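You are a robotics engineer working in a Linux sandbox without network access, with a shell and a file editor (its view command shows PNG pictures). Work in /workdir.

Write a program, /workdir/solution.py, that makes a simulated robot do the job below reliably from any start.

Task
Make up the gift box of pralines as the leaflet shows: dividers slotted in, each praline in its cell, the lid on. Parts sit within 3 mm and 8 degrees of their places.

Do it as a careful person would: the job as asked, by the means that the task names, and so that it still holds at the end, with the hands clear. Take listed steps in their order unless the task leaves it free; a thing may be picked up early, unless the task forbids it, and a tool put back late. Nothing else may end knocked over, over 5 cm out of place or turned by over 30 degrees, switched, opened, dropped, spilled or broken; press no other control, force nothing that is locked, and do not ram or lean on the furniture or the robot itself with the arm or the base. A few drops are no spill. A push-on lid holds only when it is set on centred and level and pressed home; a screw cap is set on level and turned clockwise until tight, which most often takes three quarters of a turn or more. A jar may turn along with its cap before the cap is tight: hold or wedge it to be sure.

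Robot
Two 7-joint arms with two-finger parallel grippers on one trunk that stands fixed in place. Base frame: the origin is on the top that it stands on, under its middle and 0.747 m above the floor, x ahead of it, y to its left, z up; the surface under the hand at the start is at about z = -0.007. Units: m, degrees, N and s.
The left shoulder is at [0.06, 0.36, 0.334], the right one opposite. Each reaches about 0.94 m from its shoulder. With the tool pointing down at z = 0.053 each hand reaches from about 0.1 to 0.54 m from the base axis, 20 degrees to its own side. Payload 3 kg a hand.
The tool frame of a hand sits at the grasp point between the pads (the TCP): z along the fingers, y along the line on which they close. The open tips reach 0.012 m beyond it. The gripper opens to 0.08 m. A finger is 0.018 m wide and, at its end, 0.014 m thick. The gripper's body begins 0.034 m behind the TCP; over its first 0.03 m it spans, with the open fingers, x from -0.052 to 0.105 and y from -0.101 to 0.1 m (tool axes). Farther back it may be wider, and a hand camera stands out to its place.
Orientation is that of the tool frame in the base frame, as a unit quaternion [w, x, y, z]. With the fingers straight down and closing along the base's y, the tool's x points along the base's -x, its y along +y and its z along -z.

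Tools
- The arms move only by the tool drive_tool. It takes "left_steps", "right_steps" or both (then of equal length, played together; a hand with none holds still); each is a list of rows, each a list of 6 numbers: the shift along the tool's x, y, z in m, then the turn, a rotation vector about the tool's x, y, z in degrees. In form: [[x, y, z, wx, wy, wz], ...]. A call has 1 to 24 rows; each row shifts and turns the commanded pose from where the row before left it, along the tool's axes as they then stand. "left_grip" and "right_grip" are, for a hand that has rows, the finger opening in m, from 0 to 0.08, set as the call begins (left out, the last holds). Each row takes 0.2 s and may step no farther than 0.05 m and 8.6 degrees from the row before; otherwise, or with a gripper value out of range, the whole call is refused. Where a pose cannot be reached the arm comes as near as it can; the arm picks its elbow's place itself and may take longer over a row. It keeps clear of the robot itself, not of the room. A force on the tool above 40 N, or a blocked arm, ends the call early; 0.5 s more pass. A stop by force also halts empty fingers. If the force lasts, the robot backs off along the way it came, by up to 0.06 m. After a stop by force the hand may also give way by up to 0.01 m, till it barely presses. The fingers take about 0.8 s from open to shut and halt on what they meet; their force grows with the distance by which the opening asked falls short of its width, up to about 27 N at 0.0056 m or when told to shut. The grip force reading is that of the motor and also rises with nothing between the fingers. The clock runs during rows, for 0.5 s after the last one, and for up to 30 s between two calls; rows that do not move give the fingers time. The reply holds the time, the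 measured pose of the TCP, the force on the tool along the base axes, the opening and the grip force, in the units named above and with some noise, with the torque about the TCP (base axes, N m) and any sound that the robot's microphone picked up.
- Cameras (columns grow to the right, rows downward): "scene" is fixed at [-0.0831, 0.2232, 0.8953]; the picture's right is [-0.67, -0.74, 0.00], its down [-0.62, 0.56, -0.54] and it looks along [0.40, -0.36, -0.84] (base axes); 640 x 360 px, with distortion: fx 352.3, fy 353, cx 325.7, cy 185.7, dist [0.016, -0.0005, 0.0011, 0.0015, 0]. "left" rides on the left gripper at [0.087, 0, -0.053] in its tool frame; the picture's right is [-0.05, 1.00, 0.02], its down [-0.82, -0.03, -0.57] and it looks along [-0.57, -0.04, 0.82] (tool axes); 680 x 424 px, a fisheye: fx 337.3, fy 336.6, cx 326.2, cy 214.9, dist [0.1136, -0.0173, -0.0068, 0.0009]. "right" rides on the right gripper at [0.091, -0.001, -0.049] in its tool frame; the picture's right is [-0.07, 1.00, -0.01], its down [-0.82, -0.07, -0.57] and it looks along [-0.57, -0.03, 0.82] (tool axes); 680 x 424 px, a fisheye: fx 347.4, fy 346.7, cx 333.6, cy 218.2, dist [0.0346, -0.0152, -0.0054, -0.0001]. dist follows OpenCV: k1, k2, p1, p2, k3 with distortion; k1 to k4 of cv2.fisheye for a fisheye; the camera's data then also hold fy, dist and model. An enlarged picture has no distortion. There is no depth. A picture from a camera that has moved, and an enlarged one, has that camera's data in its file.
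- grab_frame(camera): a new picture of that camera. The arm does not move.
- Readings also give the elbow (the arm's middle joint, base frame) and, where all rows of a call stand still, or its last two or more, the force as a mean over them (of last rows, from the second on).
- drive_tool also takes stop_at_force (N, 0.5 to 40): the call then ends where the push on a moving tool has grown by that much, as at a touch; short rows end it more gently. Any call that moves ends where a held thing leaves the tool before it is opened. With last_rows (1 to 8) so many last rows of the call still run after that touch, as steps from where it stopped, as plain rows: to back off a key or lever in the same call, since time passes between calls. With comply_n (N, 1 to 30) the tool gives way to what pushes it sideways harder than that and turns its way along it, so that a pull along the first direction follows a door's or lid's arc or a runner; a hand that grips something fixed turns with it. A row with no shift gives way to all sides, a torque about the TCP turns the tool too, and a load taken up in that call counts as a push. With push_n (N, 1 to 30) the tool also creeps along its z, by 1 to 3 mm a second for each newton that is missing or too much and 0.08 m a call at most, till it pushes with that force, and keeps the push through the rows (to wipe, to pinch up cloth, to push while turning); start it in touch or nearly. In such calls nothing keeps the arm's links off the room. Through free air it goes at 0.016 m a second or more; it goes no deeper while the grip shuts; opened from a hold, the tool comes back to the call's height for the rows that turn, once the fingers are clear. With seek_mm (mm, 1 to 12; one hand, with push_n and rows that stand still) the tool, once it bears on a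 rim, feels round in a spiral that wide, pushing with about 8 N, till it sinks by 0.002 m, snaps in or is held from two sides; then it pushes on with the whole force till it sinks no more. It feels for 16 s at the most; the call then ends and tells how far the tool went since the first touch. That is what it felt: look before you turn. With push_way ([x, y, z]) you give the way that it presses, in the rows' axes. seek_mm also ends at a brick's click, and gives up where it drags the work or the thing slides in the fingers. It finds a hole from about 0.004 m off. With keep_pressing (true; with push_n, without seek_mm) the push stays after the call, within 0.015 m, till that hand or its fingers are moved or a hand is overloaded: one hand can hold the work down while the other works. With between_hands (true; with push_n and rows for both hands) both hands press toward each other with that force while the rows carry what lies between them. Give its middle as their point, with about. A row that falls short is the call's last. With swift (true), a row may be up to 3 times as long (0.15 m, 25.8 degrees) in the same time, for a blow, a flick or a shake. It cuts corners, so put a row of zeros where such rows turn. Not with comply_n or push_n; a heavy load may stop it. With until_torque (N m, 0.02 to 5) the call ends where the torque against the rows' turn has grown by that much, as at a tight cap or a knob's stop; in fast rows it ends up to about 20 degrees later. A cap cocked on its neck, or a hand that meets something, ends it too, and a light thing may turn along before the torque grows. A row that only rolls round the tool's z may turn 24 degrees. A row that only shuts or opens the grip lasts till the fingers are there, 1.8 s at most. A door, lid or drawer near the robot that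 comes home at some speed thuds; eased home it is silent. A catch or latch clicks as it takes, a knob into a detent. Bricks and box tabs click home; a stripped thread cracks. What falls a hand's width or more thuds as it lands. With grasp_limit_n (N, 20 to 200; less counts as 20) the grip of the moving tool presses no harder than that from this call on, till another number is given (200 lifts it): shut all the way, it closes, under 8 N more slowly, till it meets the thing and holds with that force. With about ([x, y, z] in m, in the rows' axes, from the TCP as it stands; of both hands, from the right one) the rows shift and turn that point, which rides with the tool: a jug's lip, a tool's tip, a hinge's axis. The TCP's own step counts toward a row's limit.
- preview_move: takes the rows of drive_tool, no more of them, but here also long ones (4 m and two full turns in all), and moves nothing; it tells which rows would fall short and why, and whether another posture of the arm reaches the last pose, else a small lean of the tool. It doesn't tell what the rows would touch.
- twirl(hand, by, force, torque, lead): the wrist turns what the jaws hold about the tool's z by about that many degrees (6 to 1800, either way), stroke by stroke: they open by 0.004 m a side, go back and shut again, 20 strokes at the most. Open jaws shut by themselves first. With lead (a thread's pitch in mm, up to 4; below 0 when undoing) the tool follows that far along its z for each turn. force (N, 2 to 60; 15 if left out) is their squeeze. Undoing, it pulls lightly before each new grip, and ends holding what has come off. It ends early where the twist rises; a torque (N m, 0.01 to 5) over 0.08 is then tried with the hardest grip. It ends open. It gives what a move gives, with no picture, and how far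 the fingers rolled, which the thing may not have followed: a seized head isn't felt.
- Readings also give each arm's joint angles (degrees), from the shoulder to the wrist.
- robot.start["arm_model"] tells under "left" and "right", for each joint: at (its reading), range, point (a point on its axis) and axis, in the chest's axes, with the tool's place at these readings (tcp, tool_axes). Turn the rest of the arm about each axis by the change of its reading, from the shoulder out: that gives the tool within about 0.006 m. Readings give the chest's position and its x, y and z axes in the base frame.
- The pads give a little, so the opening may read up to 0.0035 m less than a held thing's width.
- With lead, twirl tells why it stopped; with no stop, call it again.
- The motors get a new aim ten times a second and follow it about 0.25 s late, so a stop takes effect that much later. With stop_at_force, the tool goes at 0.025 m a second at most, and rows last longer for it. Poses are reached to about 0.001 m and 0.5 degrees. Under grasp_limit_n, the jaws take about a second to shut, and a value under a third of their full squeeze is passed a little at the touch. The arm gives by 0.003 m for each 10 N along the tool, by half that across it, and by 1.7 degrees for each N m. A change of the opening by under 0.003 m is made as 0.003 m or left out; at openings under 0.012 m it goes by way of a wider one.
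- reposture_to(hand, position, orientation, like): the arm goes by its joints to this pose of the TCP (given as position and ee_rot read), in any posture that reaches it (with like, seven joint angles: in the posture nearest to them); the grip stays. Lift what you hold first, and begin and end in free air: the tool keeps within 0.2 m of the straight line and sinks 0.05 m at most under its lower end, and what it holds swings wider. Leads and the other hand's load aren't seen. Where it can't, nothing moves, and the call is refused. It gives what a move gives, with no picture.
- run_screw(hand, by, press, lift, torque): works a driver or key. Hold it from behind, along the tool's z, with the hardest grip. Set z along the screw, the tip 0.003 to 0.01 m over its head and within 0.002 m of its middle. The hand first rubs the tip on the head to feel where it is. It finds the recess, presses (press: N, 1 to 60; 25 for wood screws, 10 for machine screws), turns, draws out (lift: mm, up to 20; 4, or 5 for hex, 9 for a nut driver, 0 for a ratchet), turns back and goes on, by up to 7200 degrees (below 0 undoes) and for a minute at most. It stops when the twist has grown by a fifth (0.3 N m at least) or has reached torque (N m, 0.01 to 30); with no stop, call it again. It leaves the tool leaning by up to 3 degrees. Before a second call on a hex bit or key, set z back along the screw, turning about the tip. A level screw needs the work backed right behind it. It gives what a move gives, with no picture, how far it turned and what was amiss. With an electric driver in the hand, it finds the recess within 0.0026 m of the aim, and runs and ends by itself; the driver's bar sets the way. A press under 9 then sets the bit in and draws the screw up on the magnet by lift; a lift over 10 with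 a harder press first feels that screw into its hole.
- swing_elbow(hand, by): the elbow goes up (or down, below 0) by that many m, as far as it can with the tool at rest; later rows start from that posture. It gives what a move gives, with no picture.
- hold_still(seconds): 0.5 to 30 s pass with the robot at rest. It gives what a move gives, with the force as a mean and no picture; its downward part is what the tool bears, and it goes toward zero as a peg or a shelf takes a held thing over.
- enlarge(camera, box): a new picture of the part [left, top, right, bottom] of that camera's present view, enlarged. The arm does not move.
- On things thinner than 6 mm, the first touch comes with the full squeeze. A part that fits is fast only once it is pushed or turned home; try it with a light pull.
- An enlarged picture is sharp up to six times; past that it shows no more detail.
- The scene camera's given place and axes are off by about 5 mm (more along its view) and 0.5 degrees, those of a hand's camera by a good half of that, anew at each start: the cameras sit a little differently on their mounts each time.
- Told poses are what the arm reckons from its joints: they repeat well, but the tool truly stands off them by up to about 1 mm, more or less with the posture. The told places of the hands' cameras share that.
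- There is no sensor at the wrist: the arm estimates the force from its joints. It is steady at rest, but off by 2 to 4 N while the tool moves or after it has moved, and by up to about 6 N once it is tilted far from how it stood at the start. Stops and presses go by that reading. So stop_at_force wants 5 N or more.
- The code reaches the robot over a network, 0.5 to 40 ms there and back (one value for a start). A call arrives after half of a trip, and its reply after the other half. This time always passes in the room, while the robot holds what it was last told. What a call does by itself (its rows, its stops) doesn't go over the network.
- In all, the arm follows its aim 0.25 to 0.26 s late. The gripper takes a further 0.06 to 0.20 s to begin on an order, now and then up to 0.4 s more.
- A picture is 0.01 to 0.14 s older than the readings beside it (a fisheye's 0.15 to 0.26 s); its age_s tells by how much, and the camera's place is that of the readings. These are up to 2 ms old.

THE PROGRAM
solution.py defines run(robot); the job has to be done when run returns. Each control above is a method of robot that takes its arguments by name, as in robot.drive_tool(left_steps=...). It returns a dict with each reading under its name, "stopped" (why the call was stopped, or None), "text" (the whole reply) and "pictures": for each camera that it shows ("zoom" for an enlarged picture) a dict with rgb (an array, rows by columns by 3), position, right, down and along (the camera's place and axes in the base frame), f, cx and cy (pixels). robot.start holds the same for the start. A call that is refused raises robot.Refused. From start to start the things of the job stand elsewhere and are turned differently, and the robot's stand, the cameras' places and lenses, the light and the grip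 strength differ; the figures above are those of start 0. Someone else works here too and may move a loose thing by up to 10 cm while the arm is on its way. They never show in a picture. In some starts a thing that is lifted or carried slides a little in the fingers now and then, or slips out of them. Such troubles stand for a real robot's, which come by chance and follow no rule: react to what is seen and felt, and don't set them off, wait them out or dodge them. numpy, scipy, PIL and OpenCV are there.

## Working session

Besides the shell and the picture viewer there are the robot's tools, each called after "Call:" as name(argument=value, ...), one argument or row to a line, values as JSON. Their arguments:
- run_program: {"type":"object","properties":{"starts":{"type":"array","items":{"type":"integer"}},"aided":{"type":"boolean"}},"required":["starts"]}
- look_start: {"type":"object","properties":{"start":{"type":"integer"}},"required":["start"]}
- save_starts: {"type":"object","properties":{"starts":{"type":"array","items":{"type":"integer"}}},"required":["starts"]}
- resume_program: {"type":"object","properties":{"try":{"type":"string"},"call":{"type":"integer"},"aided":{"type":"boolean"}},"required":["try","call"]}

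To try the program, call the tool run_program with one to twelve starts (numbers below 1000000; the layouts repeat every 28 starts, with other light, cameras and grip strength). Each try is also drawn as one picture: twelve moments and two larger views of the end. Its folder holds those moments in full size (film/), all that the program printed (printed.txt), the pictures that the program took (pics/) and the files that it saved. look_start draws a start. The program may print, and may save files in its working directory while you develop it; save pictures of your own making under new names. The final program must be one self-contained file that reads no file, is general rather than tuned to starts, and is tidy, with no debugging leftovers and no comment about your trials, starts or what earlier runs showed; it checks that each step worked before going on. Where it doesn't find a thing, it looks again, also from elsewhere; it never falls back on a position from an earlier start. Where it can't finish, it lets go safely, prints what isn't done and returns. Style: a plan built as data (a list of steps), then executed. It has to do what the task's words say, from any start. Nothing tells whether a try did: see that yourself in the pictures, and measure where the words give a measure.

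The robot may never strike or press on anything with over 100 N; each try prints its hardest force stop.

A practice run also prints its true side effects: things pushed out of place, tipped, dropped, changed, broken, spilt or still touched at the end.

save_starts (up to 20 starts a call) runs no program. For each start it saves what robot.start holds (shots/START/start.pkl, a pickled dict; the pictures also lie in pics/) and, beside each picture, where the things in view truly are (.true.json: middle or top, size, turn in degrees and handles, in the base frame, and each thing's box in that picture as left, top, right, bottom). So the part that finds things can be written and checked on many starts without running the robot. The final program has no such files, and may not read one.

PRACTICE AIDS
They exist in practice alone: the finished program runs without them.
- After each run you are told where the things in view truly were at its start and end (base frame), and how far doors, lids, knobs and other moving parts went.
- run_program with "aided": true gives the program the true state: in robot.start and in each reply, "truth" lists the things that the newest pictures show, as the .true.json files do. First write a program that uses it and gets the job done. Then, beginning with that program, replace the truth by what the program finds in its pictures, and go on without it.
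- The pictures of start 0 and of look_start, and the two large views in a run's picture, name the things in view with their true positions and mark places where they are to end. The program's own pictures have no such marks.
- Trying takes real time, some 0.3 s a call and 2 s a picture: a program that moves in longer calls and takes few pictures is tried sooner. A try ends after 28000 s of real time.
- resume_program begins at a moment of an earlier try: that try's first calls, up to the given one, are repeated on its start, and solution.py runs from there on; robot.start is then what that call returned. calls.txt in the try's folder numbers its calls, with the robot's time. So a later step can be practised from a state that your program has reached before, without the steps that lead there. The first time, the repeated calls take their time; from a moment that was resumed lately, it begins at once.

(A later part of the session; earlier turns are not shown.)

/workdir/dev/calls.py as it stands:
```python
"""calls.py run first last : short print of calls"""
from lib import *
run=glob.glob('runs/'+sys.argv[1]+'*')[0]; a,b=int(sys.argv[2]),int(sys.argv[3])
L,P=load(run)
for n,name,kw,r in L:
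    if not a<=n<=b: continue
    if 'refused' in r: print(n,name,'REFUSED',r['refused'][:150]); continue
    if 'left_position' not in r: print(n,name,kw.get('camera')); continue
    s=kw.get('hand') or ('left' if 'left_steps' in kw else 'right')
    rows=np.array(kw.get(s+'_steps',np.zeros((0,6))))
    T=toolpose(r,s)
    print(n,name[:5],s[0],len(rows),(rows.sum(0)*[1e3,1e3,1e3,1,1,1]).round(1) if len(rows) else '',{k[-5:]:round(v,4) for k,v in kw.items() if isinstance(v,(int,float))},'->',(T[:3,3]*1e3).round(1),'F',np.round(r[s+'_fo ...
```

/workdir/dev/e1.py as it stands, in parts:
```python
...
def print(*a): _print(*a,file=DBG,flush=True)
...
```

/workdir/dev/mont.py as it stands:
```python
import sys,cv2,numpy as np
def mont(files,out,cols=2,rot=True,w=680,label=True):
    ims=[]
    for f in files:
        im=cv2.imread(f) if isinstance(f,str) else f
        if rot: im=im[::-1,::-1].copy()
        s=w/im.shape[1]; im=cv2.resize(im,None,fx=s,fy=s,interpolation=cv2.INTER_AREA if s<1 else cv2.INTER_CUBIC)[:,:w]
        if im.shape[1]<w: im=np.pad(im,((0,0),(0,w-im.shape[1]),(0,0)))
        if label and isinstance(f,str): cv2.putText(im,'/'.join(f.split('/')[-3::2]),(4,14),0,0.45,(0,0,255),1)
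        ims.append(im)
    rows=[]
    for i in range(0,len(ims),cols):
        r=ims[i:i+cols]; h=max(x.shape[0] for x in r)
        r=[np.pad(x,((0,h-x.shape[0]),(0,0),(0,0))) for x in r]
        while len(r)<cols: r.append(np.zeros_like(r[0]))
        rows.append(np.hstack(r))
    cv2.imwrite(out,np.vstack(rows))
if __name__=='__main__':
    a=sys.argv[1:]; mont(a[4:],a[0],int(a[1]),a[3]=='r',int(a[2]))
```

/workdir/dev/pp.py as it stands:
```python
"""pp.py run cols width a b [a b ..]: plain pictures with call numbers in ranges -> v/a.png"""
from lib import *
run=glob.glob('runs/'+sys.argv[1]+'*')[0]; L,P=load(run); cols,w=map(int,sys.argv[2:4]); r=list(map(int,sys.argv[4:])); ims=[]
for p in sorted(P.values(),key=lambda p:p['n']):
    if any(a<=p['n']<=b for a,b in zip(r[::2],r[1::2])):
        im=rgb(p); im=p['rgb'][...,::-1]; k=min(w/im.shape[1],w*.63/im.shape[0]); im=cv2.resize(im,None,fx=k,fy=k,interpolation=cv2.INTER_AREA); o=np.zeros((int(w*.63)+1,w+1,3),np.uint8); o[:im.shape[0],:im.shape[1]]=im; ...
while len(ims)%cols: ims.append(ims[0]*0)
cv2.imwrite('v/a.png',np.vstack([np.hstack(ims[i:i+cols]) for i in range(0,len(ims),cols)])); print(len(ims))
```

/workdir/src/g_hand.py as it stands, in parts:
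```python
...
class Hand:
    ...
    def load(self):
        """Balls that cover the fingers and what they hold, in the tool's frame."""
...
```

```bash
cd /workdir; cat src/j_recover.py src/g_hand.py
```

```text
# ---------------------------------------------------------------- making up for setbacks

# Ways to hold a divider, as (share of the distance to its end, lean); the first leave most room for the other hand.
END_WAYS = [(-1, -17), (1, 40), (-1, -8), (-1, 0), (1, 25), *itertools.product((1, -0.7, 0.7, -0.35, 0.35, 0), (0, 22))]
# Ways to right a praline, as (turn of the hand, its lean as it takes it, its lean as it sets it down, the tips' height
# in mm). The last ones only lift it out of a crowd or a cell.
RIGHTING_WAYS = [(0, 45, -20, 6), (180, -20, 45, 6), (180, -10, 50, 6), (0, 33, -24, 6), (180, 0, 52, 6),
                 *((turn, 0, 0, tips) for tips in (6, 11, 14.5) for turn in (0, 180))]


def end_holds(part, tips, ways):
    end = min(part.body[1, 0] - 0.007, 0.09)
    return [turned(2, turn) @ hold(share * end, tips, lean) for share, lean in ways for turn in (0, 180)]


class Job(Packer):
    def bare_spots(self, part):
        """Level poses on the open table that leave room round a part and lie near the box, the best first."""
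        spots = np.array([flat(x, y, self.table, yaw) for x in np.arange(0.26, 0.53, 0.02)
                          for y in np.arange(-0.44, 0.45, 0.02) for yaw in range(0, 360, 20) if np.hypot(x, y) < 0.57])
        lines = spots[:, None, :3, 3] + np.linspace(*part.body[:, :1], 9) * spots[:, None, :3, 0]
        berths = [(other.pose, [TRAY_BERTH]) for other in self.loose if other.name in FLAVOURS] + [(self.leaflet.pose, [LEAFLET_BERTH])]
        room = np.min([room.clearance(lines) for room in (self.room(self.hand), Room(self.hand.side, REST, self.table, berths))], (0, 2))
        reach = length(spots[:, :3, 3] - SHOULDER * MIRROR[self.hand.side])
        cost = 0.05 * length(spots[:, :2, 3] - [0.38, self.box[1, 3]]) + np.maximum(reach - 0.7, 0) - np.minimum(room - part.body[1, 1], 0.05)
        return spots[np.argsort(cost)[np.arange(100) + np.arange(100) ** 2 // 20]]

    def come_down(self, tool, part):
        """Go down to a pose over the table, and on to a touch unless the part is frail."""
        self.hand.move(raised(tool, 0.025))
        self.hand.move(raised(tool, 0 if part.name in FLAVOURS else -0.004), pace=0.004, stop_at_force=6)

    def set_down(self):
        """Stand what the hand holds on the open table. A divider first settles between loose fingers."""
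        hand = self.hand
        tools = self.bare_spots(hand.held) @ hand.grasp
        self.come_down(tools[self.go_over(tools, RISE, 0.1)], hand.held)
        if hand.opening < 0.005:
            hand.grip(hand.opening + 0.0035)
            hand.grip(0)
        self.let_go()

    def find_stray(self, item):
        """Look for the stray part, however it lies, first where it was last; then measure it from three sides."""
        part = self.stray
        middle = frame(part.body.mean(0))
        screens = [(pose, np.sort(blocks, 1) + [[-1.5 * MM], [1.5 * MM]]) for pose, blocks in self.things(part) if part.name != "lid"]
        for shot, place in self.views([part.pose[:2, 3]], itertools.repeat(0.35)):
            shot.screens += screens
            fit = find_fallen(shot, part, [part.pose @ middle, self.box @ self.seat(item) @ middle], self.table, self.scale, place)
            if merit_of(fit) < 0.4:
                continue
            shots, corners = [], carry(fit.pose @ inverse(middle), corners_of(part.body))
            for side in (0, 1, -1):
                with contextlib.suppress(Setback):
                    shot = self.view(carry(level(fit.pose), (0, 0.09 * side, 0)), 0.24) if side else shot
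                    shots.append(self.hand.look_closer(shot, corners, 110))
            fit = best_of(track_fallen(shots, part, lie, self.scale, 3, screens) for lie in lies_at(part, fit.pose))
            if merit_of(fit) * min(colour_match(shot, part, fit.pose) + 0.2, 1) > (0.47 if part.name in FLAVOURS else 0.4):
                part.pose = right_way_round(shots, part, fit) @ inverse(middle)
                self.strike_off(part)
                self.loose.append(part)
                if part.name in FLAVOURS and any(other.name in FLAVOURS and 0 < apart(other.pose, part.pose)[0] < 0.08 for other in self.loose):
                    self.find_pralines()
                return part.pose
        self.strike_off(part)
        self.stray = None if part.name in FLAVOURS else part
        raise Setback(f"the {part.name} was not found again")

    def take_fallen(self, foot, holds):
        """Take the stray part in the first handy hold that leaves room for the fingers, else in a last one; tell its number."""
        part = self.stray
        gape = part.kind.gape * self.scale
        fingers = np.mgrid[-1:1:7j, -1:1:17j, 0:1:2j].T * [0.009, gape / 2 + 0.014, 0.01]
        rack = (self.rack, np.array([BOARD - [0, 0, 3 * MM], *POSTS]) * self.scale)
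        clearance = Room(self.hand.side, REST, self.table, [rack, *self.things(part)]).clearance
        roomy = [k for k, grasp in enumerate(holds) if clearance(carry(foot @ grasp, fingers)).min() > 0.001] or [-2, -1]
        while roomy:
            k = roomy[self.send_over([foot @ holds[k] for k in roomy], RISE, 0.6)]
            self.hand.grip(gape)
            self.come_down(foot @ holds[k], part)
            blocked = apart(self.hand.pose, foot @ holds[k])[0] > 0.004
            if roomy := [j for j in roomy if blocked and apart(holds[j], holds[k])[0] > 0.016]:
                self.hand.move(raised(self.hand.aim, RISE))
        self.close_on(part, holds[k])
        self.hand.in_hand = inverse(foot @ holds[k]) @ part.pose
        self.lift()
        return k

    def hand_over(self):
        """Hold a divider upright by its edges, for the other hand to take it by its faces, if it can get there."""
        giver, taker, part = self.hand, self.other(self.hand), self.hand.held
        holds, options = end_holds(part, 4 * MM, END_WAYS[:2]), []
        for place in itertools.product((0.3, 0.42), (-0.1, 0.1), (0.22, 0.34), range(0, 360, 30)):
            cost, posture, _ = self.handiest(giver, [flat(*place) @ inverse(giver.in_hand)], 0)
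            if posture is not None:
                options.append((cost + self.handiest(taker, flat(*place) @ holds, RISE, beside=posture)[0], posture))
        if not any(cost < 18 and giver.travel(posture, self.room(giver)) for cost, posture in sorted(options, key=lambda option: option[0])[:4]):
            return
        meeting, self.hand = giver.pose @ giver.in_hand, taker
        taker.grip(0.026)
        grasp = holds[self.go_over(meeting @ holds, RISE)]
        taker.move(raised(meeting @ grasp, 0.025), meeting @ grasp, pace=0.005)
        part.pose = meeting
        self.close_on(part, grasp)
        giver.held = None
        giver.grip(0.03)
        giver.move(giver.aim @ frame((0, 0, -RISE)), pace=0.01)
        giver.travel(REST, self.room(giver, taker.posture))

    def right_divider(self):
        part = self.stray
        ridge = flat(*carry(part.pose, part.body.mean(0)), yaw_of(part.pose)) @ turned(1, -np.degrees(np.arcsin(part.pose[2, 0])))
        lie = inverse(ridge) @ part.pose
        foot = ridge @ frame((0, 0, carry(lie, corners_of(part.body))[:, 2].min()))
        part.pose = ridge @ turned(0, -90 * np.sign(lie[1, 2])) @ frame(-part.body.mean(0))
        self.take_fallen(foot, end_holds(part, 0, END_WAYS))
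        if self.hand.opening > 0.011:
            self.hand_over()
        elif lie[2, 2] < 0:
            self.hand.grasp = turned(0, 18) @ self.hand.grasp
        self.set_down()

    def right_praline(self):
        """Turn a praline that lies on its side so far up that it drops onto its foot."""
        part = self.stray
        foot = raised(level(part.pose @ frame((0, 0, 0.02 * self.scale)) @ turned(1, -90)), -0.013)
        holds = [turned(2, turn) @ hold(0, tips * MM, lean) for turn, lean, _, tips in RIGHTING_WAYS]
        turn, _, lean, _ = RIGHTING_WAYS[self.take_fallen(foot, holds)]
        grasp = turned(2, turn) @ hold(0, 0, lean)
        lowest = carry(grasp @ self.hand.in_hand, np.vstack([SWEET, rings((12.4, 0))]) * self.scale)[:, 2].min()
        self.hand.grasp = raised(grasp, 0.001 - lowest)
        self.set_down()

    def draw_back(self):
        self.hand.pause()
        with contextlib.suppress(Setback):
            if self.hand.held and self.hand.is_holding():
                self.hand.move(raised(self.hand.aim, np.clip(self.table + 0.09 - self.hand.aim[2, 3], 0, RISE)), pace=0.01)
            else:
                self.let_go()

    def empty_hands(self):
        for hand in self.hands:
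            if hand.held:
                self.take_up(hand)
                self.set_down()

    def find_anew(self, name):
        if name not in FLAVOURS:
            return self.find_lid() if name == "lid" else self.find_dividers()
        self.find_pralines()
        if all(part.name != name for part in self.loose):
            self.stray = Part(name, flat(*self.tray, self.table), self.scale)

    def recover(self, item, keep_hold):
        """After a setback, look anew at what an item needs, and right what has fallen over."""
        self.draw_back()
        holder = self.hand
        if holder.held and tilt_of(holder.held.pose) < 25 and (keep_hold or self.box_lost):
            with contextlib.suppress(Setback):
                if self.box_lost:
                    self.find_box()
                return self.take_up(holder)
        self.empty_hands()
        if self.box_lost:
            self.find_box()
        if self.stray is None:
            self.find_anew(item.name)
        for _ in range(4):
            if self.stray is None or tilt_of(self.find_stray(item)) < 25 or item.name == "lid":
                return
            (self.right_praline if item.name in FLAVOURS else self.right_divider)()
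        raise Setback(f"the {item.name} does not stand up")

    def put(self, item, upset=False):
        for attempt in range(8):
            try:
                if upset:
                    self.recover(item, keep_hold=attempt % 2)
                if not self.hand.held:
                    self.pick(item)
                self.place(item)
                if self.check(item, 0.2 * attempt):
                    return
                upset = False
            except Setback as setback:
                print(f"Setback with the {item.name}: {setback}.")
                upset = True
        raise Setback(f"the {item.name} could not be put in its place")

    def look_over(self, item):
        """See that a praline has not been jogged out of its place since it was put in, or put it back."""
        self.done.remove(item)
        self.stray = part = Part(item.name, self.box @ self.seat(item), self.scale)
        self.loose.append(part)
        try:
            self.send_over([part.pose @ turned(2, turn) @ self.holds(part.kind, lean)[0] for lean in LEANS for turn in part.kind.seat_turns], RISE, 0.2)
            if self.check(item, 0.3):
                return
            upset = False
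        except Setback:
            upset = True
        self.put(item, upset)


def run(robot):
    job, plan = Job(robot), make_plan()
    try:
        job.survey()
        for action, item in plan:
            getattr(job, action)(item)
    except Setback as setback:
        left = [item.name for action, item in plan if action == "put" and item not in job.done]
        print(f"Stopped, as {setback}. Not done: {', '.join(left)}.")
        for ending in (job.draw_back, job.empty_hands, job.let_go):
            with contextlib.suppress(Setback):
                ending()
# ---------------------------------------------------------------- driving a hand

class Setback(Exception):
    """Something did not go as planned; the step is taken up again."""


class Hand:
    def __init__(self, robot, side):
        self.robot, self.side = robot, side
        self.held = self.grasp = self.in_hand = None
        self.balked = []
        self.note(robot.start)
        self.aim = self.pose
        self.told_mount = self.mount = inverse(self.pose) @ told_camera(self.picture())

    def call(self, control, **arguments):
        try:
            return control(**arguments)
        except self.robot.Refused as refusal:
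            raise Setback(f"a call was refused: {refusal}") from None

    def note(self, reply):
        w, x, y, z = reply[f"{self.side}_ee_rot"]
        self.pose = frame(reply[f"{self.side}_position"], Rotation.from_quat([x, y, z, w]).as_matrix())
        self.posture = np.array(reply[f"{self.side}_joint angles"], float)
        self.opening, self.squeeze = reply[f"{self.side}_opening"], reply[f"{self.side}_finger_force"]
        self.stopped, self.fell_short = reply["stopped"], any("out of reach" in reading for reading in reply)

    def drive(self, rows, grip=None, **options):
        if grip is not None:
            options[f"{self.side}_grip"] = float(np.clip(grip, 0, 0.08))
        self.note(self.call(self.robot.drive_tool, **{f"{self.side}_steps": np.asarray(rows, float).tolist()}, **options))

    def grip(self, opening):
        self.drive(np.zeros((1, 6)), opening)
        if self.stopped:
            self.aim = self.pose

    def pause(self):
        self.note(self.robot.hold_still(seconds=0.5))

    def pinch(self, width):
        """Hold something frail lightly: close to just short of it, then shut by the jaws' smallest step."""
        for play in (0.7 * MM, 1.7 * MM, 0.4 * MM, 0.1 * MM):
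            self.grip(width + play)
            if self.squeeze < 0.7:
                self.grip(self.opening - 2.35 * MM)
                if self.squeeze > 1.5:
                    return
            self.grip(width + 8 * MM)

    def is_holding(self):
        return self.opening > 1.5 * MM and self.squeeze > 0.7

    def arrive(self, goal):
        """Rows go on from the commanded pose, which is known better than the measured one unless the arm fell short."""
        self.aim = self.pose if self.stopped or differ(self.pose, goal, 1.3 * MM, 0.7) else goal

    def move(self, *goals, pace=0.02, **options):
        """Go straight through poses, at most pace metres a row; with stop_at_force, a touch may end it."""
        poses = [self.aim]
        for start, goal in zip((self.aim, *goals), goals):
            step = step_of(inverse(start) @ goal)
            count = int(np.ceil(max(length(step[:3]), length(step[3:]) / 300, pace) / pace))
            poses += [start @ nudge(step * (k + 1) / count) for k in range(count)]
        rows = [step_of(inverse(a) @ b) for a, b in zip(poses, poses[1:] + poses[-1:])]
        for some in np.array_split(rows, -(-len(rows) // 24)):
            self.drive(some, **options)
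            if self.stopped or self.fell_short:
                break
        self.arrive(goals[-1])
        if self.stopped:
            if "stop_at_force" not in options:
                raise Setback(self.stopped)
        elif self.fell_short and differ(self.pose, goals[-1], 0.004, 2.5):
            self.balked.append(self.posture)
            raise Setback(f"the {self.side} hand did not get to its place")

    def travel(self, goal, room):
        """Go by the joints to a posture, or by rows where that is refused; False if there is no way."""
        way = next((way for attempt in range(6) if (way := room.path(self.posture, goal, self.load(), attempt)) is not None), None)
        if way is None:
            self.balked.append(goal)
            return False
        for q in corners_on(way):
            pose = tool_pose(self.side, q)
            x, y, z, w = Rotation.from_matrix(pose[:3, :3]).as_quat().tolist()
            try:
                self.note(self.robot.reposture_to(hand=self.side, position=pose[:3, 3].tolist(), orientation=[w, x, y, z], like=q.tolist()))
                self.arrive(pose)
            except self.robot.Refused:
                self.move(*(tool_pose(self.side, between) for between in np.linspace(self.posture, q, 4)[1:]))
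            if self.stopped:
                raise Setback(self.stopped)
        return True

    def load(self):
        """Balls that cover the fingers and what they hold, in the tool's frame."""
        balls = [(0, side * (self.opening / 2 + y), z, radius)
                 for side in (1, -1) for y, z, radius in ((0.007, 0.002, 0.011), (0.022, -0.02, 0.016))]
        if self.held is not None:
            radius = self.held.body[1, 2] / 2
            spans = [np.linspace(-half, half, 1 + int(half / 0.018)) for half in np.maximum(self.held.body[1, :2] - radius, 0)]
            balls += [(*carry(self.in_hand, (x, y, radius)), radius) for x, y in itertools.product(*spans)]
        return np.array(balls)

    def picture(self, window=None):
        if window is None:
            return self.robot.grab_frame(camera=self.side)["pictures"][self.side]
        return self.call(self.robot.enlarge, camera=self.side, box=window)["pictures"]["zoom"]

    def look(self, window=None):
        picture = self.picture(window)
        return Shot(picture, told_camera(picture) @ inverse(self.told_mount), self.mount, self.opening)

    def look_closer(self, shot, points, margin=12):
        """An enlarged picture of the part of the present view that shows the points."""
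        pixels = shot.pixels(points)
        middle, half = (pixels.max(0) + pixels.min(0)) / 2, np.ptp(pixels, axis=0) / 2 + margin
        size = np.array(shot.tones.shape[1::-1])
        low = np.clip(middle - half, 0, size - 40)
        return self.look([int(v) for v in (*low, *np.clip(middle + half, low + 40, size))])

    def calibrate(self):
        """Find where the camera truly sits from where it sees the finger pads."""
        self.grip(0.08)
        pads = pads_shape(self.opening)
        shot = self.look_closer(self.look(), carry(self.pose, pads(None)[:, :3]), 45)
        shot.screens = []
        fit = best_of(track([shot], pads, shot.tool, 1.0, [slack, slack, slack, 0.3, 0.3, 0.3, 0]) for slack in (3, 4, 6))
        if fit.score > 0.7:
            self.mount = inverse(fit.pose) @ shot.camera
```

```bash
cd /workdir; for s in 160 164 165 166 167 149 157 162; do echo "== $s"; grep -a '!!' runs/044_start$s/dbg.txt | cut -c1-110 | awk '{k=$0; sub(/#[0-9]+/,"",k); if(k!=p) print; else printf "."; p=k}' | head -22; done | head -c 9000
```

```text
== 160
!! #68 forced slip long divider [0.2914 0.0553 0.0644] speed 0.10 None
!! #178 take_fallen: the fingers missed the long divider
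!! #178 right_divider: the fingers missed the long divider
!! #178 recover: the fingers missed the long divider
!! #214 pick: the long divider lay askew between the fingers
.....!! #361 GAVE UP the long divider could not be put in its place
!! #382 forced slip short divider [0.2728 0.0514 0.0503] speed 0.17 None
!! #410 pick: the short divider lay askew between the fingers
....!! #547 pick: the short divider is not where it was
.!! #573 GAVE UP the short divider could not be put in its place
!! #579 pick: the short divider is not where it was
!! #609 forced slip short divider [ 0.2854 -0.0219  0.0653] speed 0.14 None
!! #653 put_in: the box is not where it was
!! #653 place: the box is not where it was
!! #693 place: the short divider did not go down into its place
!! #724 pick: the fingers met something over the short divider
!! #824 pick: the short divider lay askew between the fingers
..!! #879 GAVE UP the short divider could not be put in its place
!! #894 pick: the fingers missed the short divider
!! #920 pick: the short divider lay askew between the fingers
..!! #983 choose: no hand reaches both a short divider and its place
!! #983 pick: no hand reaches both a short divider and its place
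== 164
!! #77 forced slip long divider [ 0.296  -0.0024  0.0665] speed 0.09 None
!! #149 check: the long divider does not sit in its place
!! #208 forced slip short divider [0.1881 0.0049 0.0665] speed 0.13 None
!! #333 forced slip short divider [0.181  0.0706 0.0651] speed 0.14 None
!! #446 forced slip short divider [0.1993 0.0736 0.0664] speed 0.15 None
!! #593 forced slip short divider [ 0.3741 -0.1719  0.063 ] speed 0.13 None
!! #642 take_fallen: the fingers missed the short divider
!! #642 right_divider: the fingers missed the short divider
!! #642 recover: the fingers missed the short divider
!! #667 take_fallen: the fingers missed the short divider
!! #667 right_divider: the fingers missed the short divider
!! #667 recover: the fingers missed the short divider
!! #705 set_down: stopped in row 3 (right hand): the held thing left the tool; the commanded pose is now the m
!! #705 right_divider: stopped in row 3 (right hand): the held thing left the tool; the commanded pose is now 
!! #705 recover: stopped in row 3 (right hand): the held thing left the tool; the commanded pose is now the me
!! #735 pick: the short divider lay askew between the fingers
...!! #818 GAVE UP the short divider could not be put in its place
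!! #835 pick: the short divider lay askew between the fingers
....!! #1019 pick: the fingers met something over the short divider
!! #1048 pick: the short divider lay askew between the fingers
!! #1075 pick: the fingers met something over the short divider
!! #1076 GAVE UP the short divider could not be put in its place
== 165
!! #55 forced slip long divider [0.3272 0.1629 0.062 ] speed 0.14 None
!! #115 forced slip short divider [0.2838 0.1471 0.0624] speed 0.16 None
!! #161 take_fallen: the fingers missed the short divider
!! #161 right_divider: the fingers missed the short divider
!! #161 recover: the fingers missed the short divider
!! #194 take_fallen: the fingers missed the short divider
!! #194 right_divider: the fingers missed the short divider
!! #194 recover: the fingers missed the short divider
!! #320 forced slip short divider [0.243  0.2309 0.0711]
!! #348 pick: the short divider lay askew between the fingers
.....!! #504 pick: the fingers met something over the short divider
!! #505 GAVE UP the short divider could not be put in its place
!! #517 pick: the short divider lay askew between the fingers
.!! #726 recover: the short divider does not stand up
!! #754 pick: the short divider lay askew between the fingers
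..!! #982 take_fallen: the fingers missed the short divider
!! #982 right_divider: the fingers missed the short divider
!! #982 recover: the fingers missed the short divider
!! #1024 take_fallen: the fingers missed the short divider
!! #1024 right_divider: the fingers missed the short divider
!! #1024 recover: the fingers missed the short divider
!! #1025 GAVE UP the short divider could not be put in its place
== 166
!! #56 forced slip long divider [0.3704 0.1299 0.0619] speed 0.17 None
!! #122 pick: the long divider lay askew between the fingers
......!! #287 GAVE UP the long divider could not be put in its place
!! #311 forced slip short divider [0.3193 0.1496 0.0746]
!! #350 pick: the short divider lay askew between the fingers
......!! #516 GAVE UP the short divider could not be put in its place
!! #533 forced slip short divider [0.2728 0.1561 0.0626] speed 0.10 None
!! #561 pick: the short divider lay askew between the fingers
!! #590 pick: the fingers met something over the short divider
!! #623 pick: the short divider lay askew between the fingers
!! #648 pick: the fingers missed the short divider
!! #676 pick: the short divider lay askew between the fingers
..!! #728 GAVE UP the short divider could not be put in its place
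!! #740 pick: the short divider lay askew between the fingers
.......!! #931 GAVE UP the short divider could not be put in its place
!! #941 pick: the fingers missed the short divider
!! #967 pick: the short divider lay askew between the fingers
!! #992 pick: the fingers missed the short divider
!! #1019 pick: the short divider lay askew between the fingers
....!! #1127 GAVE UP the short divider could not be put in its place
!! #1139 pick: the short divider lay askew between the fingers
!! #1164 pick: the fingers missed the short divider
== 167
!! #61 forced slip long divider [0.4823 0.4084 0.0597]
!! #120 forced slip short divider [0.4235 0.3221 0.0634] speed 0.16 None
!! #257 forced slip short divider [0.3435 0.2637 0.0628] speed 0.09 None
!! #364 forced slip short divider [0.4017 0.2965 0.0635] speed 0.09 None
!! #445 forced slip short divider [0.2557 0.0978 0.0611] speed 0.12 None
!! #564 forced slip short divider [0.3777 0.4459 0.0826]
== 149
!! #54 forced slip long divider [0.3397 0.1503 0.0637] speed 0.10 None
!! #90 pick: the fingers met something over the long divider
!! #133 check: the long divider does not sit in its place
..!! #285 forced slip short divider [0.2335 0.1633 0.0676]
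!! #343 pick: the short divider lay askew between the fingers
..!! #428 take_fallen: the fingers missed the short divider
!! #428 right_divider: the fingers missed the short divider
!! #428 recover: the fingers missed the short divider
!! #463 pick: the short divider lay askew between the fingers
..!! #526 GAVE UP the short divider could not be put in its place
!! #548 forced slip short divider [0.325  0.1326 0.0611] speed 0.17 None
!! #570 pick: the short divider is not where it was
!! #597 pick: the short divider lay askew between the fingers
...!! #700 pick: the fingers met something over the short divider
!! #794 pick: the short divider lay askew between the fingers
!! #795 GAVE UP the short divider could not be put in its place
!! #807 pick: the short divider lay askew between the fingers
....!! #930 pick: the fingers missed the short divider
!! #941 choose: no hand reaches both a short divider and its place
!! #941 pick: no hand reaches both a short divider and its place
!! #995 pick: the short divider lay askew between the fingers
!! #996 GAVE UP the short divider could not be put in its place
== 157
!! #54 forced slip long divider [0.3728 0.0316 0.0588] speed 0.09 None
!! #113 forced slip short divider [0.2217 0.1272 0.0601] speed 0.16 None
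!! #258 forced slip short divider [0.3294 0.1015 0.0591] speed 0.15 None
!! #377 forced slip short divider [0.2459 0.2386 0.0711]
!! #442 place: the short divider did not go down into its place
!! #528 forced slip short divider [0.3081 0.1987 0.0607] speed 0.08 None
!! #637 forced slip short divider [0.2501 0.2616 0.0609] speed 0.15 None
== 162
!! #68 forced slip long divider [0.248  0.0273 0.0679] speed 0.09 None
!! shifted 0.025
!! #147 forced slip short divider [0.2223 0.0067 0.069 ] speed 0.10 None
!! #266 forced slip short divider [ 0.2721 -0.029   0.0712] speed 0.12 None
!! #375 forced slip short divider [0.1843 0.1132 0.0906]
!! #452 hand_over: stopped (right hand): the held thing left the tool; the commanded pose is now the measured 
!! #452 right_divider: stopped (right hand): the held thing left the tool; the commanded pose is now the measu
!! #452 recover: stopped (right hand): the held thing left the tool; the commanded pose is now the measured on
!! #535 pick: the fingers missed the short divider
!! #578 pick: the short divider lay askew between the fingers
!! #608 forced slip short divider [ 0.2683 -0.2252  0.0661] speed 0.11 None
!! #654 take_fallen: the right hand did not get to its place
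!! #654 right_divider: the right hand did not get to its place
!! #654 recover: the right hand did not get to its place
!! #695 take_fallen: the right hand did not get to its place
!! #695 right_divider: the rig
```

```bash
cd /workdir; cat dev/hook.py | head -c 3000; cat dev/d.sh; cat dev/resume.py | head -c 2500
```

```text
# ======== dev hooks
import pickle, time, traceback
_DBG=open('dbg.txt','w')
_print=print
def dbg(*a): _print(*a,file=_DBG,flush=True)
def _ps(f): return 'p %s yaw %.2f tilt %s s %.4f score %.2f share %.2f'%((f.pose[:3,3]*1000).round(1),yaw_of(f.pose),np.degrees(f.pose[:2,2]).round(2),f.scale,f.score,f.share)
np.set_printoptions(suppress=True,linewidth=200,precision=4)
_track,_L=track,[None]
def _marks(shot,shape,f,screens=()):
    pc=shape(carry(inverse(f.pose),shot.eye)/f.scale); pc=pc[shot.sees(carry(f.pose,pc[:,:3]*f.scale),screens)]
    if len(pc)<8: return None
    _,st,of=Trace(shot,pc,lambda p,m=0: carry(f.pose,p*f.scale)).profiles()
    return carry(f.pose,pc[:,:3]*f.scale),(st*np.exp(-.5*(of/1.2)**2)).max(1)
def track(shots,shape,pose,scale,slack,screens=()):
    import sys
    f=_track(shots,shape,pose,scale,slack,screens); fr=sys._getframe(1); shot=shots[-1]
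    while fr.f_code.co_name in ('<genexpr>','<listcomp>','best_of','<lambda>','track_fallen'): fr=fr.f_back
    who=fr.f_code.co_name
    if not who.startswith('find_') or who in('find_box','find_stray'):
        dbg('   #%d'%(_L[0]._n-1),who,_ps(f) if who not in('see_held','check') else '%s score %.2f share %.2f'%((step_of(inverse(shot.tool if who=='see_held' else pose)@f.pose)*[1e3,1e3,1e3,1,1,1]).round(1),f.score,f.share))
        with open('fits.pkl','ab') as o: pickle.dump((_L[0]._n-1,who,pose,scale,slack,tuple(f),shot.camera,shot.tool,shot.opening,_marks(shot,shape,f,screens)),o)
    return f
def _wrap(cls,name):
    old=getattr(cls,name)
    def new(self,*a,**k):
        dbg('#%d %s %s'%(_L[0]._n,name,' '.join(x.name for x in a if isinstance(x,(Item,Part)))),'cpu %.0f'%time.process_time())
        try: r=old(self,*a,**k)
        except Setback as e:
            dbg('!! #%d %s: %s'%(_L[0]._n-1,name,e)); raise
        if name=='survey': dbg('scale %.4f table %.4f'%(self.scale,self.table),'leaflet',_ps(self.leaflet),[p.name[:2] for p in self.loose])
        if name=='find_pralines': dbg('    #%d'%_L[0]._n,_D[0])
        if name=='make_room' and apart(r,a[1])[0]>.001: dbg('!! shifted %.3f'%apart(r,a[1])[0])
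        if name=='choose': dbg('   ',r[1].side,r[0].pose[:3,3],'lean %.0f'%np.degrees(np.arcsin(r[2][2,0])),r[3].round())
        return r
    setattr(cls,name,new)
for _n in ('survey','pick','place','check','put_in','choose','recover','find_box','find_dividers','find_lid','find_pralines','right_divider','right_praline','hand_over','find_stray','set_down','make_room','draw_tray','look_over','take_fallen'):
    if hasattr(Job,_n): _wrap(Job,_n)
_run=globals().get('run')
def run(robot):
    _L[0]=robot=Logged(robot)
    try: _run(robot)
    except Exception as e:
        _print('END:',repr(e)[:80]); dbg(traceback.format_exc())
    for c in ('left','right','scene'): robot.grab_frame(camera=c)
    dbg('END cpu %.0f'%time.process_time())
def print(*a): dbg('PRINT #%d'%(_L[0]._n-1),*a)
_is_good=is_good
def is_good(fit,score):
    import sys
    dbg('   #%d'%(_L[0]._n-1),'good?',# d.sh run a b : dbg lines in a call range
awk -v a=$2 -v b=$3 '{match($0,/#[0-9]+/); n=substr($0,RSTART+1,RLENGTH-1)+0; if(n>=a&&n<=b) print}' /workdir/runs/$1/dbg.txt | sed 's/  */ /g' | cut -c1-${4:-130}
def resumed(robot,k):
    job=Job(robot); job.racked={}; job.find_dividers=lambda:None; fb=job.find_box
    def find_box():
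        fb(); job.done=items()[:k]; del job.find_box
    job.find_box=find_box; job.survey(); return job
def slip(job,step,dice,share=None):
    """carry toward the seat by rows and lose the part on the way"""
    hand=job.hand; seats=[job.seat(step)@turned(2,t) for t in hand.held.kind.seat_turns]
    _,q,_=job.handiest(hand,job.box@seats@inverse(hand.in_hand),RISE); way=job.room(hand).path(hand.posture,q,hand.load(),0)
    if way is None: way=np.array([hand.posture]*2+[q])
    k=int(np.clip(round((dice.uniform(0,1.1) if share is None else share)*len(way))-1,0,len(way)-2))
    if k: hand.travel(way[k],job.room(hand))
    d=unit(tool_pose(hand.side,way[k+1])[:3,3]-hand.pose[:3,3])*dice.uniform(.015,.035); d[2]=0; o=hand.opening
    try: hand.move(frame(-1.5*d)@hand.aim)
    except Setback: pass
    hand.drive([[*(d@hand.aim[:3,:3]),0,0,0]]*3,o+.007); hand.aim=hand.pose; hand.pause(); hand.aim=hand.pose
    dbg('!! #%d forced slip'%(_L[0]._n-1),step.name,hand.pose[:3,3],'speed %.2f'%(length(d)*5),str(hand.stopped)[:30])
```

```bash
cd /workdir; sh dev/d.sh 044_start166 56 150 120 | head -c 4500; python dev/calls.py 044_start166 112 124 | head -c 2500
```

```text
!! #56 forced slip long divider [0.3704 0.1299 0.0619] speed 0.17 None
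PRINT #56 Setback with the long divider: forced.
#57 recover long divider cpu 17
#60 find_stray long divider cpu 17
 #72 find_stray p [353.7 243.5 1.4] yaw 99.83 tilt [55.5 9.61] s 1.0040 score 0.55 share 0.99
 #72 find_stray p [347.7 245.8 13.1] yaw 100.56 tilt [-11.62 -1.49] s 1.0040 score 0.51 share 0.98
 #72 find_stray p [353.7 243.5 1.4] yaw 99.81 tilt [55.53 9.6 ] s 1.0040 score 0.56 share 0.99
 #72 find_stray p [354.7 243. -1.4] yaw 99.66 tilt [44.74 7.56] s 1.0040 score 0.57 share 0.99
#73 right_divider cpu 21
#73 take_fallen cpu 21
 #79 calibrate p [394.1 592.9 364.9] yaw 179.90 tilt [-0.04 0.07] s 1.0000 score 0.90 share 1.00
 #79 calibrate p [394.1 592.9 364.9] yaw 179.91 tilt [-0.04 0.07] s 1.0000 score 0.90 share 1.00
 #79 calibrate p [394.1 592.9 364.9] yaw 179.91 tilt [-0.04 0.07] s 1.0000 score 0.90 share 1.00
#89 set_down cpu 22
#97 find_stray long divider cpu 22
 #109 find_stray p [336.5 -45.8 6.4] yaw 92.83 tilt [-18.77 -0.57] s 1.0040 score 0.74 share 0.19
 #109 find_stray p [340.8 -46.6 2.5] yaw 92.30 tilt [57.16 2.31] s 1.0040 score 0.66 share 0.45
 #109 find_stray p [335.1 -46.7 7.5] yaw 92.27 tilt [19.1 0.95] s 1.0040 score 0.79 share 0.73
 #109 find_stray p [336.3 -46.1 2.8] yaw 92.98 tilt [-17.88 2.02] s 1.0040 score 0.70 share 0.57
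#110 pick long divider cpu 26
#110 choose long divider cpu 26
 #116 see_part p [336.2 -40.6 -0.4] yaw 92.07 tilt [19.1 0.99] s 1.0040 score 0.71 share 0.27
 #118 see_part p [337.1 -39.4 -1.6] yaw 92.06 tilt [19.08 0.99] s 1.0040 score 0.72 share 0.38
!! #122 pick: the long divider lay askew between the fingers
PRINT #122 Setback with the long divider: the long divider lay askew between the fingers.
#123 recover long divider cpu 26
#126 find_stray long divider cpu 26
 #139 find_stray p [337. -28.2 -4. ] yaw 91.79 tilt [-15.13 5.13] s 1.0040 score 0.48 share 0.34
 #139 find_stray p [341.3 -30.4 -3.4] yaw 90.49 tilt [54.82 1.49] s 1.0040 score 0.36 share 0.56
 #139 find_stray p [336.2 -37.3 0.7] yaw 90.27 tilt [-0.77 2.84] s 1.0040 score 0.93 share 0.19
 #139 find_stray p [333.7 -30.8 -5. ] yaw 90.95 tilt [-26.44 2.77] s 1.0040 score 0.33 share 0.16
#140 pick long divider cpu 30
#140 choose long divider cpu 30
 #148 see_part p [336.1 -44.1 -4.6] yaw 90.35 tilt [-0.74 2.77] s 1.0040 score 0.68 share 0.26
 #150 see_part p [338.2 -42.2 -5.5] yaw 91.18 tilt [0.05 0.03] s 1.0040 score 0.73 share 0.30
112 repos l 0  {} -> [395.6   7.6 100.1] F [-4. -1.  2.] o 0.0198  
113 repos l 0  {} -> [358.8  13.7  74.4] F [-1. -0.  0.] o 0.0198  
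114 repos l 0  {} -> [341.7  19.2  64.1] F [-2. -2.  2.] o 0.0198  
115 drive l 2 [-5.  -5.   4.6 -0.1 -0.   0. ] {} -> [335.9  13.8  61.6] F [ 0. -1.  2.] o 0.0198  
116 grab_frame left
117 drive l 3 [ 6.2 12.5 23.9  0.  -0.   0.2] {} -> [339.9  20.1  34.6] F [-2. -2.  2.] o 0.0198  
118 grab_frame left
119 drive l 6 [ 1.3  8.  19.6 -0.   0.   0. ] {'force': 7} -> [340.3  21.3  13.9] F [-2. -0.  1.] o 0.0198  
120 drive l 1 [0. 0. 0. 0. 0. 0.] {'_grip': 0.0} -> [341.2  21.2  15.7] F [-1. -1.  5.] o 0.0061  
121 drive l 1 [0. 0. 0. 0. 0. 0.] {'_grip': 0.0161} -> [341.1  21.2  15.6] F [-2. -1.  0.] o 0.016  
122 drive l 6 [ -0.3 -15.  -42.4   0.    0.    0. ] {} -> [340.5  20.8  59. ] F [-0.  0. -0.] o 0.016  
123 hold_ r 0  {'conds': 0.5} -> [ 397.6 -595.4  360.8] F [ 0.  0. -0.] o 0.0794  
124 drive l 1 [0. 0. 0. 0. 0. 0.] {'_grip': 0.026} -> [340.6  20.9  58.8] F [-0.  0.  0.] o 0.0262  
```

```bash
cd /workdir; cat src/e_find.py; cat dev/tr.py | head -c 1200
```

```text
# ---------------------------------------------------------------- finding things anew

def merit_of(fit):
    return fit.score * np.sqrt(fit.share)


def best_of(fits):
    return max(fits, key=merit_of, default=Fit(None, 1.0, 0.0, 0.0))


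def is_good(fit, score):
    return fit.score > score and fit.share > 0.6


def likely_poses(shot, stencil, z, around, span, yaws=range(0, 180, 4), count=3):
    poses = []
    for _, x, y, yaw in search(shot, stencil, z, around, span, yaws):
        if all(differ(flat(x, y, z, yaw), other, 0.02, 15) for other in poses):
            poses.append(flat(x, y, z, yaw))
    return poses[:count]


def find_flat(shot, stencil, shape, height, table, scale, *scope):
    """The best fit of a level thing anywhere within a span of a place."""
    return best_of(track([shot], shape, raised(guess, -height), scale, [4, 4, 4, 0.3, 0.3, 2, 0.02])
                   for guess in likely_poses(shot, stencil, table + height, *scope))


def find_leaflet(shot, table):
    fits = [track([shot], leaflet_shape, flat(x, y, table, yaw), 1.05, [40, 40, 0, 0, 0, 9, 0.04])
            for x in (0.38, 0.52) for y in np.arange(-0.42, 0.15, 0.09) for yaw in (-72, -93, -115)]
    fits = sorted(fits, key=lambda fit: -fit.score * fit.share)[:4]
    return best_of(track([shot], leaflet_shape, fit.pose, fit.scale, [15, 15, 3, 0.3, 0.3, 4, 0.07]) for fit in fits)


def round_spots(shot, z, around, span):
    """Places on a level plane that have edges all round at a praline's radius."""
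    points, tones, seen = shot.plan(np.subtract(around[:2], span), np.add(around[:2], span), z, 2 * MM)
    slopes = [cv2.Sobel(tones, -1, *axis) for axis in ((1, 0), (0, 1))]
    merit = np.zeros(seen.shape)
    for a in np.radians(np.arange(0, 360, 22.5)):
        step = length(np.cos(a) * slopes[0] + np.sin(a) * slopes[1])
        edge = cv2.dilate(seen * step ** 2 / (step ** 2 + 0.5), np.ones((3, 3)))
        merit += np.roll(edge, np.rint([-6.5 * np.sin(a), -6.5 * np.cos(a)]).astype(int), (0, 1)) / 16
    merit = cv2.GaussianBlur(merit, (0, 0), 1)
    peaks = (merit == cv2.dilate(merit, np.ones((15, 15)))) & (merit > 0.5) & seen
    return points[peaks][np.argsort(-merit[peaks])][:30]


def tone_misses(tones, flavour):
    """How far tones lie from a flavour's in brightness, saturation and hue, in standard deviations."""
    usual = np.array(FLAVOURS[flavour][:3])
    saturation, (c, s) = length(usual[1:]), unit(usual[1:])
    return (tones - usual) @ [[1, 0, 0], [0, c, -s], [0, s, c]] / [0.2, 0.05 + 0.2 * saturation, 0.035 + 0.06 * saturation]


def flavour_misses(shot, fit):
    """How far a standing praline's colours lie from those of each flavour."""
    shoulder, top = (shot.colour(carry(fit.pose, fit.scale * points))
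                     for points in (rings((6.5, 24.8), (9, 23.8), (11, 22.5)), rings((0.7, 26.3), (1.6, 26.3))))
    return length(np.array([[*tone_misses(shoulder, flavour), (top[0] - shoulder[0] - tones[3]) / 0.28] for flavour, tones in FLAVOURS.items()]))


def sight_pralines(shot, floor, scale, around, span):
    """What may be standing pralines: the pose of each, and how sure it is to be of each flavour."""
    fits = [best_of(track([shot], praline_shape(flavour), flat(x, y, floor), scale, [3, 3, 1, 0, 0, 0, 0.01]) for flavour in (None, "cherry"))
            for x, y, _ in round_spots(shot, floor + 12 * MM, around, span)]
    return [(fit.pose, fit.score - 0.07 * flavour_misses(shot, fit)) for fit in fits if fit.share > 0.6]


def deal_flavours(sightings, flavours):
    """Pool the sightings by place and give each of the flavours a place of its own: (flavour, pose, sureness)."""
    poses, sureness = [], np.zeros((0, len(FLAVOURS)))
    for pose, _ in sorted(sightings, key=lambda sighting: -sighting[1].max()):
        if all(apart(pose, other)[0] > 0.02 for other in poses):
            poses.append(pose)
            sureness = np.vstack([sureness, np.max([sure for other, sure in sightings if apart(pose, other)[0] < 0.01], 0)])
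    sureness = sureness[:, [list(FLAVOURS).index(flavour) for flavour in flavours]]
    pairs = zip(*linear_sum_assignment(np.maximum(sureness, 0.42), maximize=True))
    return [(flavours[j], poses[i], sureness[i, j]) for i, j in pairs if sureness[i, j] > 0.42]


def track_fallen(shots, part, pose, scale, slack, screens=()):
    """Fit a part that may lie anyhow; the pose is that of its middle."""
    x, y, z = np.ptp(part.body, axis=0) / (2 * MM)
    turns = np.minimum(np.degrees(slack / np.hypot([y, z, x], [z, x, y])), 20)
    shape = tumbled_shape(part.name) if part.name in FLAVOURS else part.kind.shape
    return track(shots, moved(shape, frame(-part.kind.body.mean(0))), pose, scale, [slack, slack, slack, *turns, 0], screens)


def lies_at(part, pose):
    """The ways in which a part may lie whose middle is thought to be at a pose."""
    if part.name in FLAVOURS:
        return [frame(pose[:3, 3]), *(flat(*pose[:3, 3], yaw) @ turned(1, 88) for yaw in range(0, 360, 45))]
    return [pose @ turned(0, roll) for roll in (0, 90, 30, -30)]


def colour_match(shot, part, pose):
    """How well the colour round a part's supposed middle suits it: about 1 if it does."""
    if part.name in FLAVOURS:
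        return 0.85 * np.exp(-(tone_misses(shot.colour(carry(pose, rings((7, 4), (9, 7)))), part.name) ** 2).sum() / 40)
    line = np.linspace(*part.body * [0.9, 0, 0], 20)
    return 1.0 if part.name == "lid" else np.clip((shot.colour(carry(pose, line)) @ YELLOW - 0.2) / 0.45, 0, 1.2)


def find_fallen(shot, part, guesses, table, scale, around):
    """The best fit of a part that may lie anyhow, at the guessed poses or anywhere round a place."""
    if part.name in FLAVOURS:
        spots = [frame(spot) for spot in round_spots(shot, table + 0.016, around, 0.24)]
        more = [lie for spot in sorted(spots, key=lambda spot: -colour_match(shot, part, spot))[:8] for lie in lies_at(part, spot)]
    elif part.name == "lid":
        more = [raised(pose, drop) for pose in likely_poses(shot, LID_STENCIL, table + 0.035, around, 0.15) for drop in (-0.016, -0.004)]
    else:
        half = part.body[1, 0] / MM
        bars = likely_poses(shot, [(-half - 9, half + 9, -15, 15, 0), (-half, half, -6, 6, 1)], table + 0.01, around, 0.24, count=8)
        more = [lie for pose in bars for lie in lies_at(part, pose)[:2]]
    fits = [track_fallen([shot], part, guess, scale, 6) for guess in guesses + more]
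    favours = [1.25] * len(guesses) + [1] * len(more)
    return best_of(fit._replace(score=favour * fit.score * colour_match(shot, part, fit.pose)) for fit, favour in zip(fits, favours))


def right_way_round(shots, part, fit):
    """A divider's outline is the same upside down; its notches tell which way it lies."""
    if "divider" not in part.name:
        return fit.pose
    poses = [fit.pose @ turned(0, roll) for roll in (0, 180)]
    if abs(fit.pose[2, 2]) > 0.85:
        return min(poses, key=tilt_of)
    notches = notch_spots(part.kind.body) * fit.scale - part.body.mean(0)
    return min(poses, key=lambda pose: sum(shot.sample(shot.pixels(carry(pose, notches))).mean(0) @ (YELLOW + 0.3 * BRIGHT) for shot in shots))


"""tr.py run word calls..: true places in the true box's frame"""
from lib import *
L,P=load('runs/'+sys.argv[1])
for n in map(int,sys.argv[3:]):
    tr=L[n][3].get('truth') or []; b=[t for t in tr if 'long praline box' in t['name']]
    if not b: print(n,'no box',[(t['name'],t['centre'],t['yaw'],t.get('tilt')) for t in tr if sys.argv[2] in t['name']]); continue
    b=b[0]; B=flat(*b['centre'],b['yaw']); print(n,'box',b['centre'],b['yaw'],' '.join('%s y%d t%d'%((carry(inverse(B),t['centre'])*1e3).round(1).tolist(),(t['yaw']-b['yaw']+45)%90-45,t.get('tilt',0)) for t in tr if sys.argv[2] in t['name']))
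```

```bash
cd /workdir; python dev/calls.py 044_start166 80 97 | head -c 2500; cat > dev/tt.py <<'E'
"""tt.py run word a b: every true sighting of a thing in a call range (changes only)"""
from lib import *
L,P=load('runs/'+sys.argv[1]); last=None
for n in range(int(sys.argv[3]),int(sys.argv[4])+1):
    try: tr=L[n][3].get('truth') or []
    except Exception: continue
    s=[((np.array(t['centre'])*1e3).round().astype(int).tolist(),round(t['yaw']),round(t.get('tilt',0))) for t in tr if sys.argv[2] in t['name']]
    if s and s!=last: print(n,s); last=s
E
python dev/tt.py 044_start166 'long gold' 56 160 | head -c 1500; python dev/pp.py 044_start166 3 520 60 109 | head -c 300
```

```text
80 repos l 0  {} -> [412.1 414.4 279.3] F [-3.  1.  2.] o 0.08  
81 repos l 0  {} -> [388.  312.7 193.3] F [-3. -2.  4.] o 0.08  
82 repos l 0  {} -> [370.8 265.3 109.3] F [-1. -1.  2.] o 0.08  
83 repos l 0  {} -> [363.6 258.9  68.4] F [-3.  0.  2.] o 0.08  
84 drive l 1 [0. 0. 0. 0. 0. 0.] {'_grip': 0.0201} -> [363.6 258.9  68.3] F [-3.  0.  2.] o 0.0202  
85 drive l 3 [-2.9 11.2 37.9  0.2 -0.1  0.2] {} -> [354.1 245.1  32.5] F [-2. -2.  1.] o 0.0202  
86 drive l 9 [-10.8   0.   26.9   0.    0.    0. ] {'force': 6} -> [354.8 245.1  15.9] F [-2. -0.  1.] o 0.0202 stopped in row 7 (left hand): the force on the tool changed  
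87 drive l 1 [0. 0. 0. 0. 0. 0.] {'_grip': 0.0} -> [354.7 245.1  16.1] F [-2. -1.  2.] o 0.0026  
88 drive l 6 [ 16.7   0.2 -41.8   0.    0.    0. ] {} -> [354.3 246.1  60.6] F [-2.  0. -0.] o 0.0026  
89 repos l 0  {} -> [410.8  53.7  57.4] F [-2.  1.  0.] o 0.0026  
90 repos l 0  {} -> [403.2 -76.   55.2] F [-1.  0.  1.] o 0.0026  
91 drive l 3 [-6.5  3.9 20.6  0.  -0.   0. ] {} -> [399.4 -77.1  33.4] F [-1. -1.  2.] o 0.0026  
92 drive l 9 [-10.9   0.   26.9   0.    0.    0. ] {'force': 6} -> [399.2 -77.6   8.3] F [-1. -1.  3.] o 0.0026 stopped in row 9 (left hand): the force on the tool changed  
93 drive l 1 [0. 0. 0. 0. 0. 0.] {'_grip': 0.0061} -> [399.2 -77.6   8.3] F [-2. -0.  3.] o 0.0054  
94 drive l 1 [0. 0. 0. 0. 0. 0.] {'_grip': 0.0} -> [399.2 -77.6   8.3] F [-2. -0.  3.] o 0.0026  
95 drive l 1 [0. 0. 0. 0. 0. 0.] {'_grip': 0.0126} -> [399.2 -77.6   8.3] F [-2. -0.  2.] o 0.0128  
96 drive l 6 [ 16.9   0.  -41.7   0.    0.    0. ] {} -> [398.9 -77.8  53.4] F [-3.  0.  2.] o 0.0128  
97 repos l 0  {} -> [407.5 -68.6 240.8] F [-3. -1.  0.] o 0.0128  
56 [([338, 289, 12], -80, 2)]
87 [([341, 290, 12], -78, 2)]
88 [([345, 291, 56], -79, 2)]
89 [([402, 99, 54], -80, 3)]
90 [([393, -31, 51], -79, 2)]
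91 [([390, -32, 29], -79, 2)]
92 [([390, -32, 4], -79, 2)]
93 [([390, -32, 0], -79, 0)]
95 [([390, -32, 0], -79, 3)]
96 [([390, -32, 0], -79, 1)]
98 [([390, -32, 0], -79, 0)]
15
```

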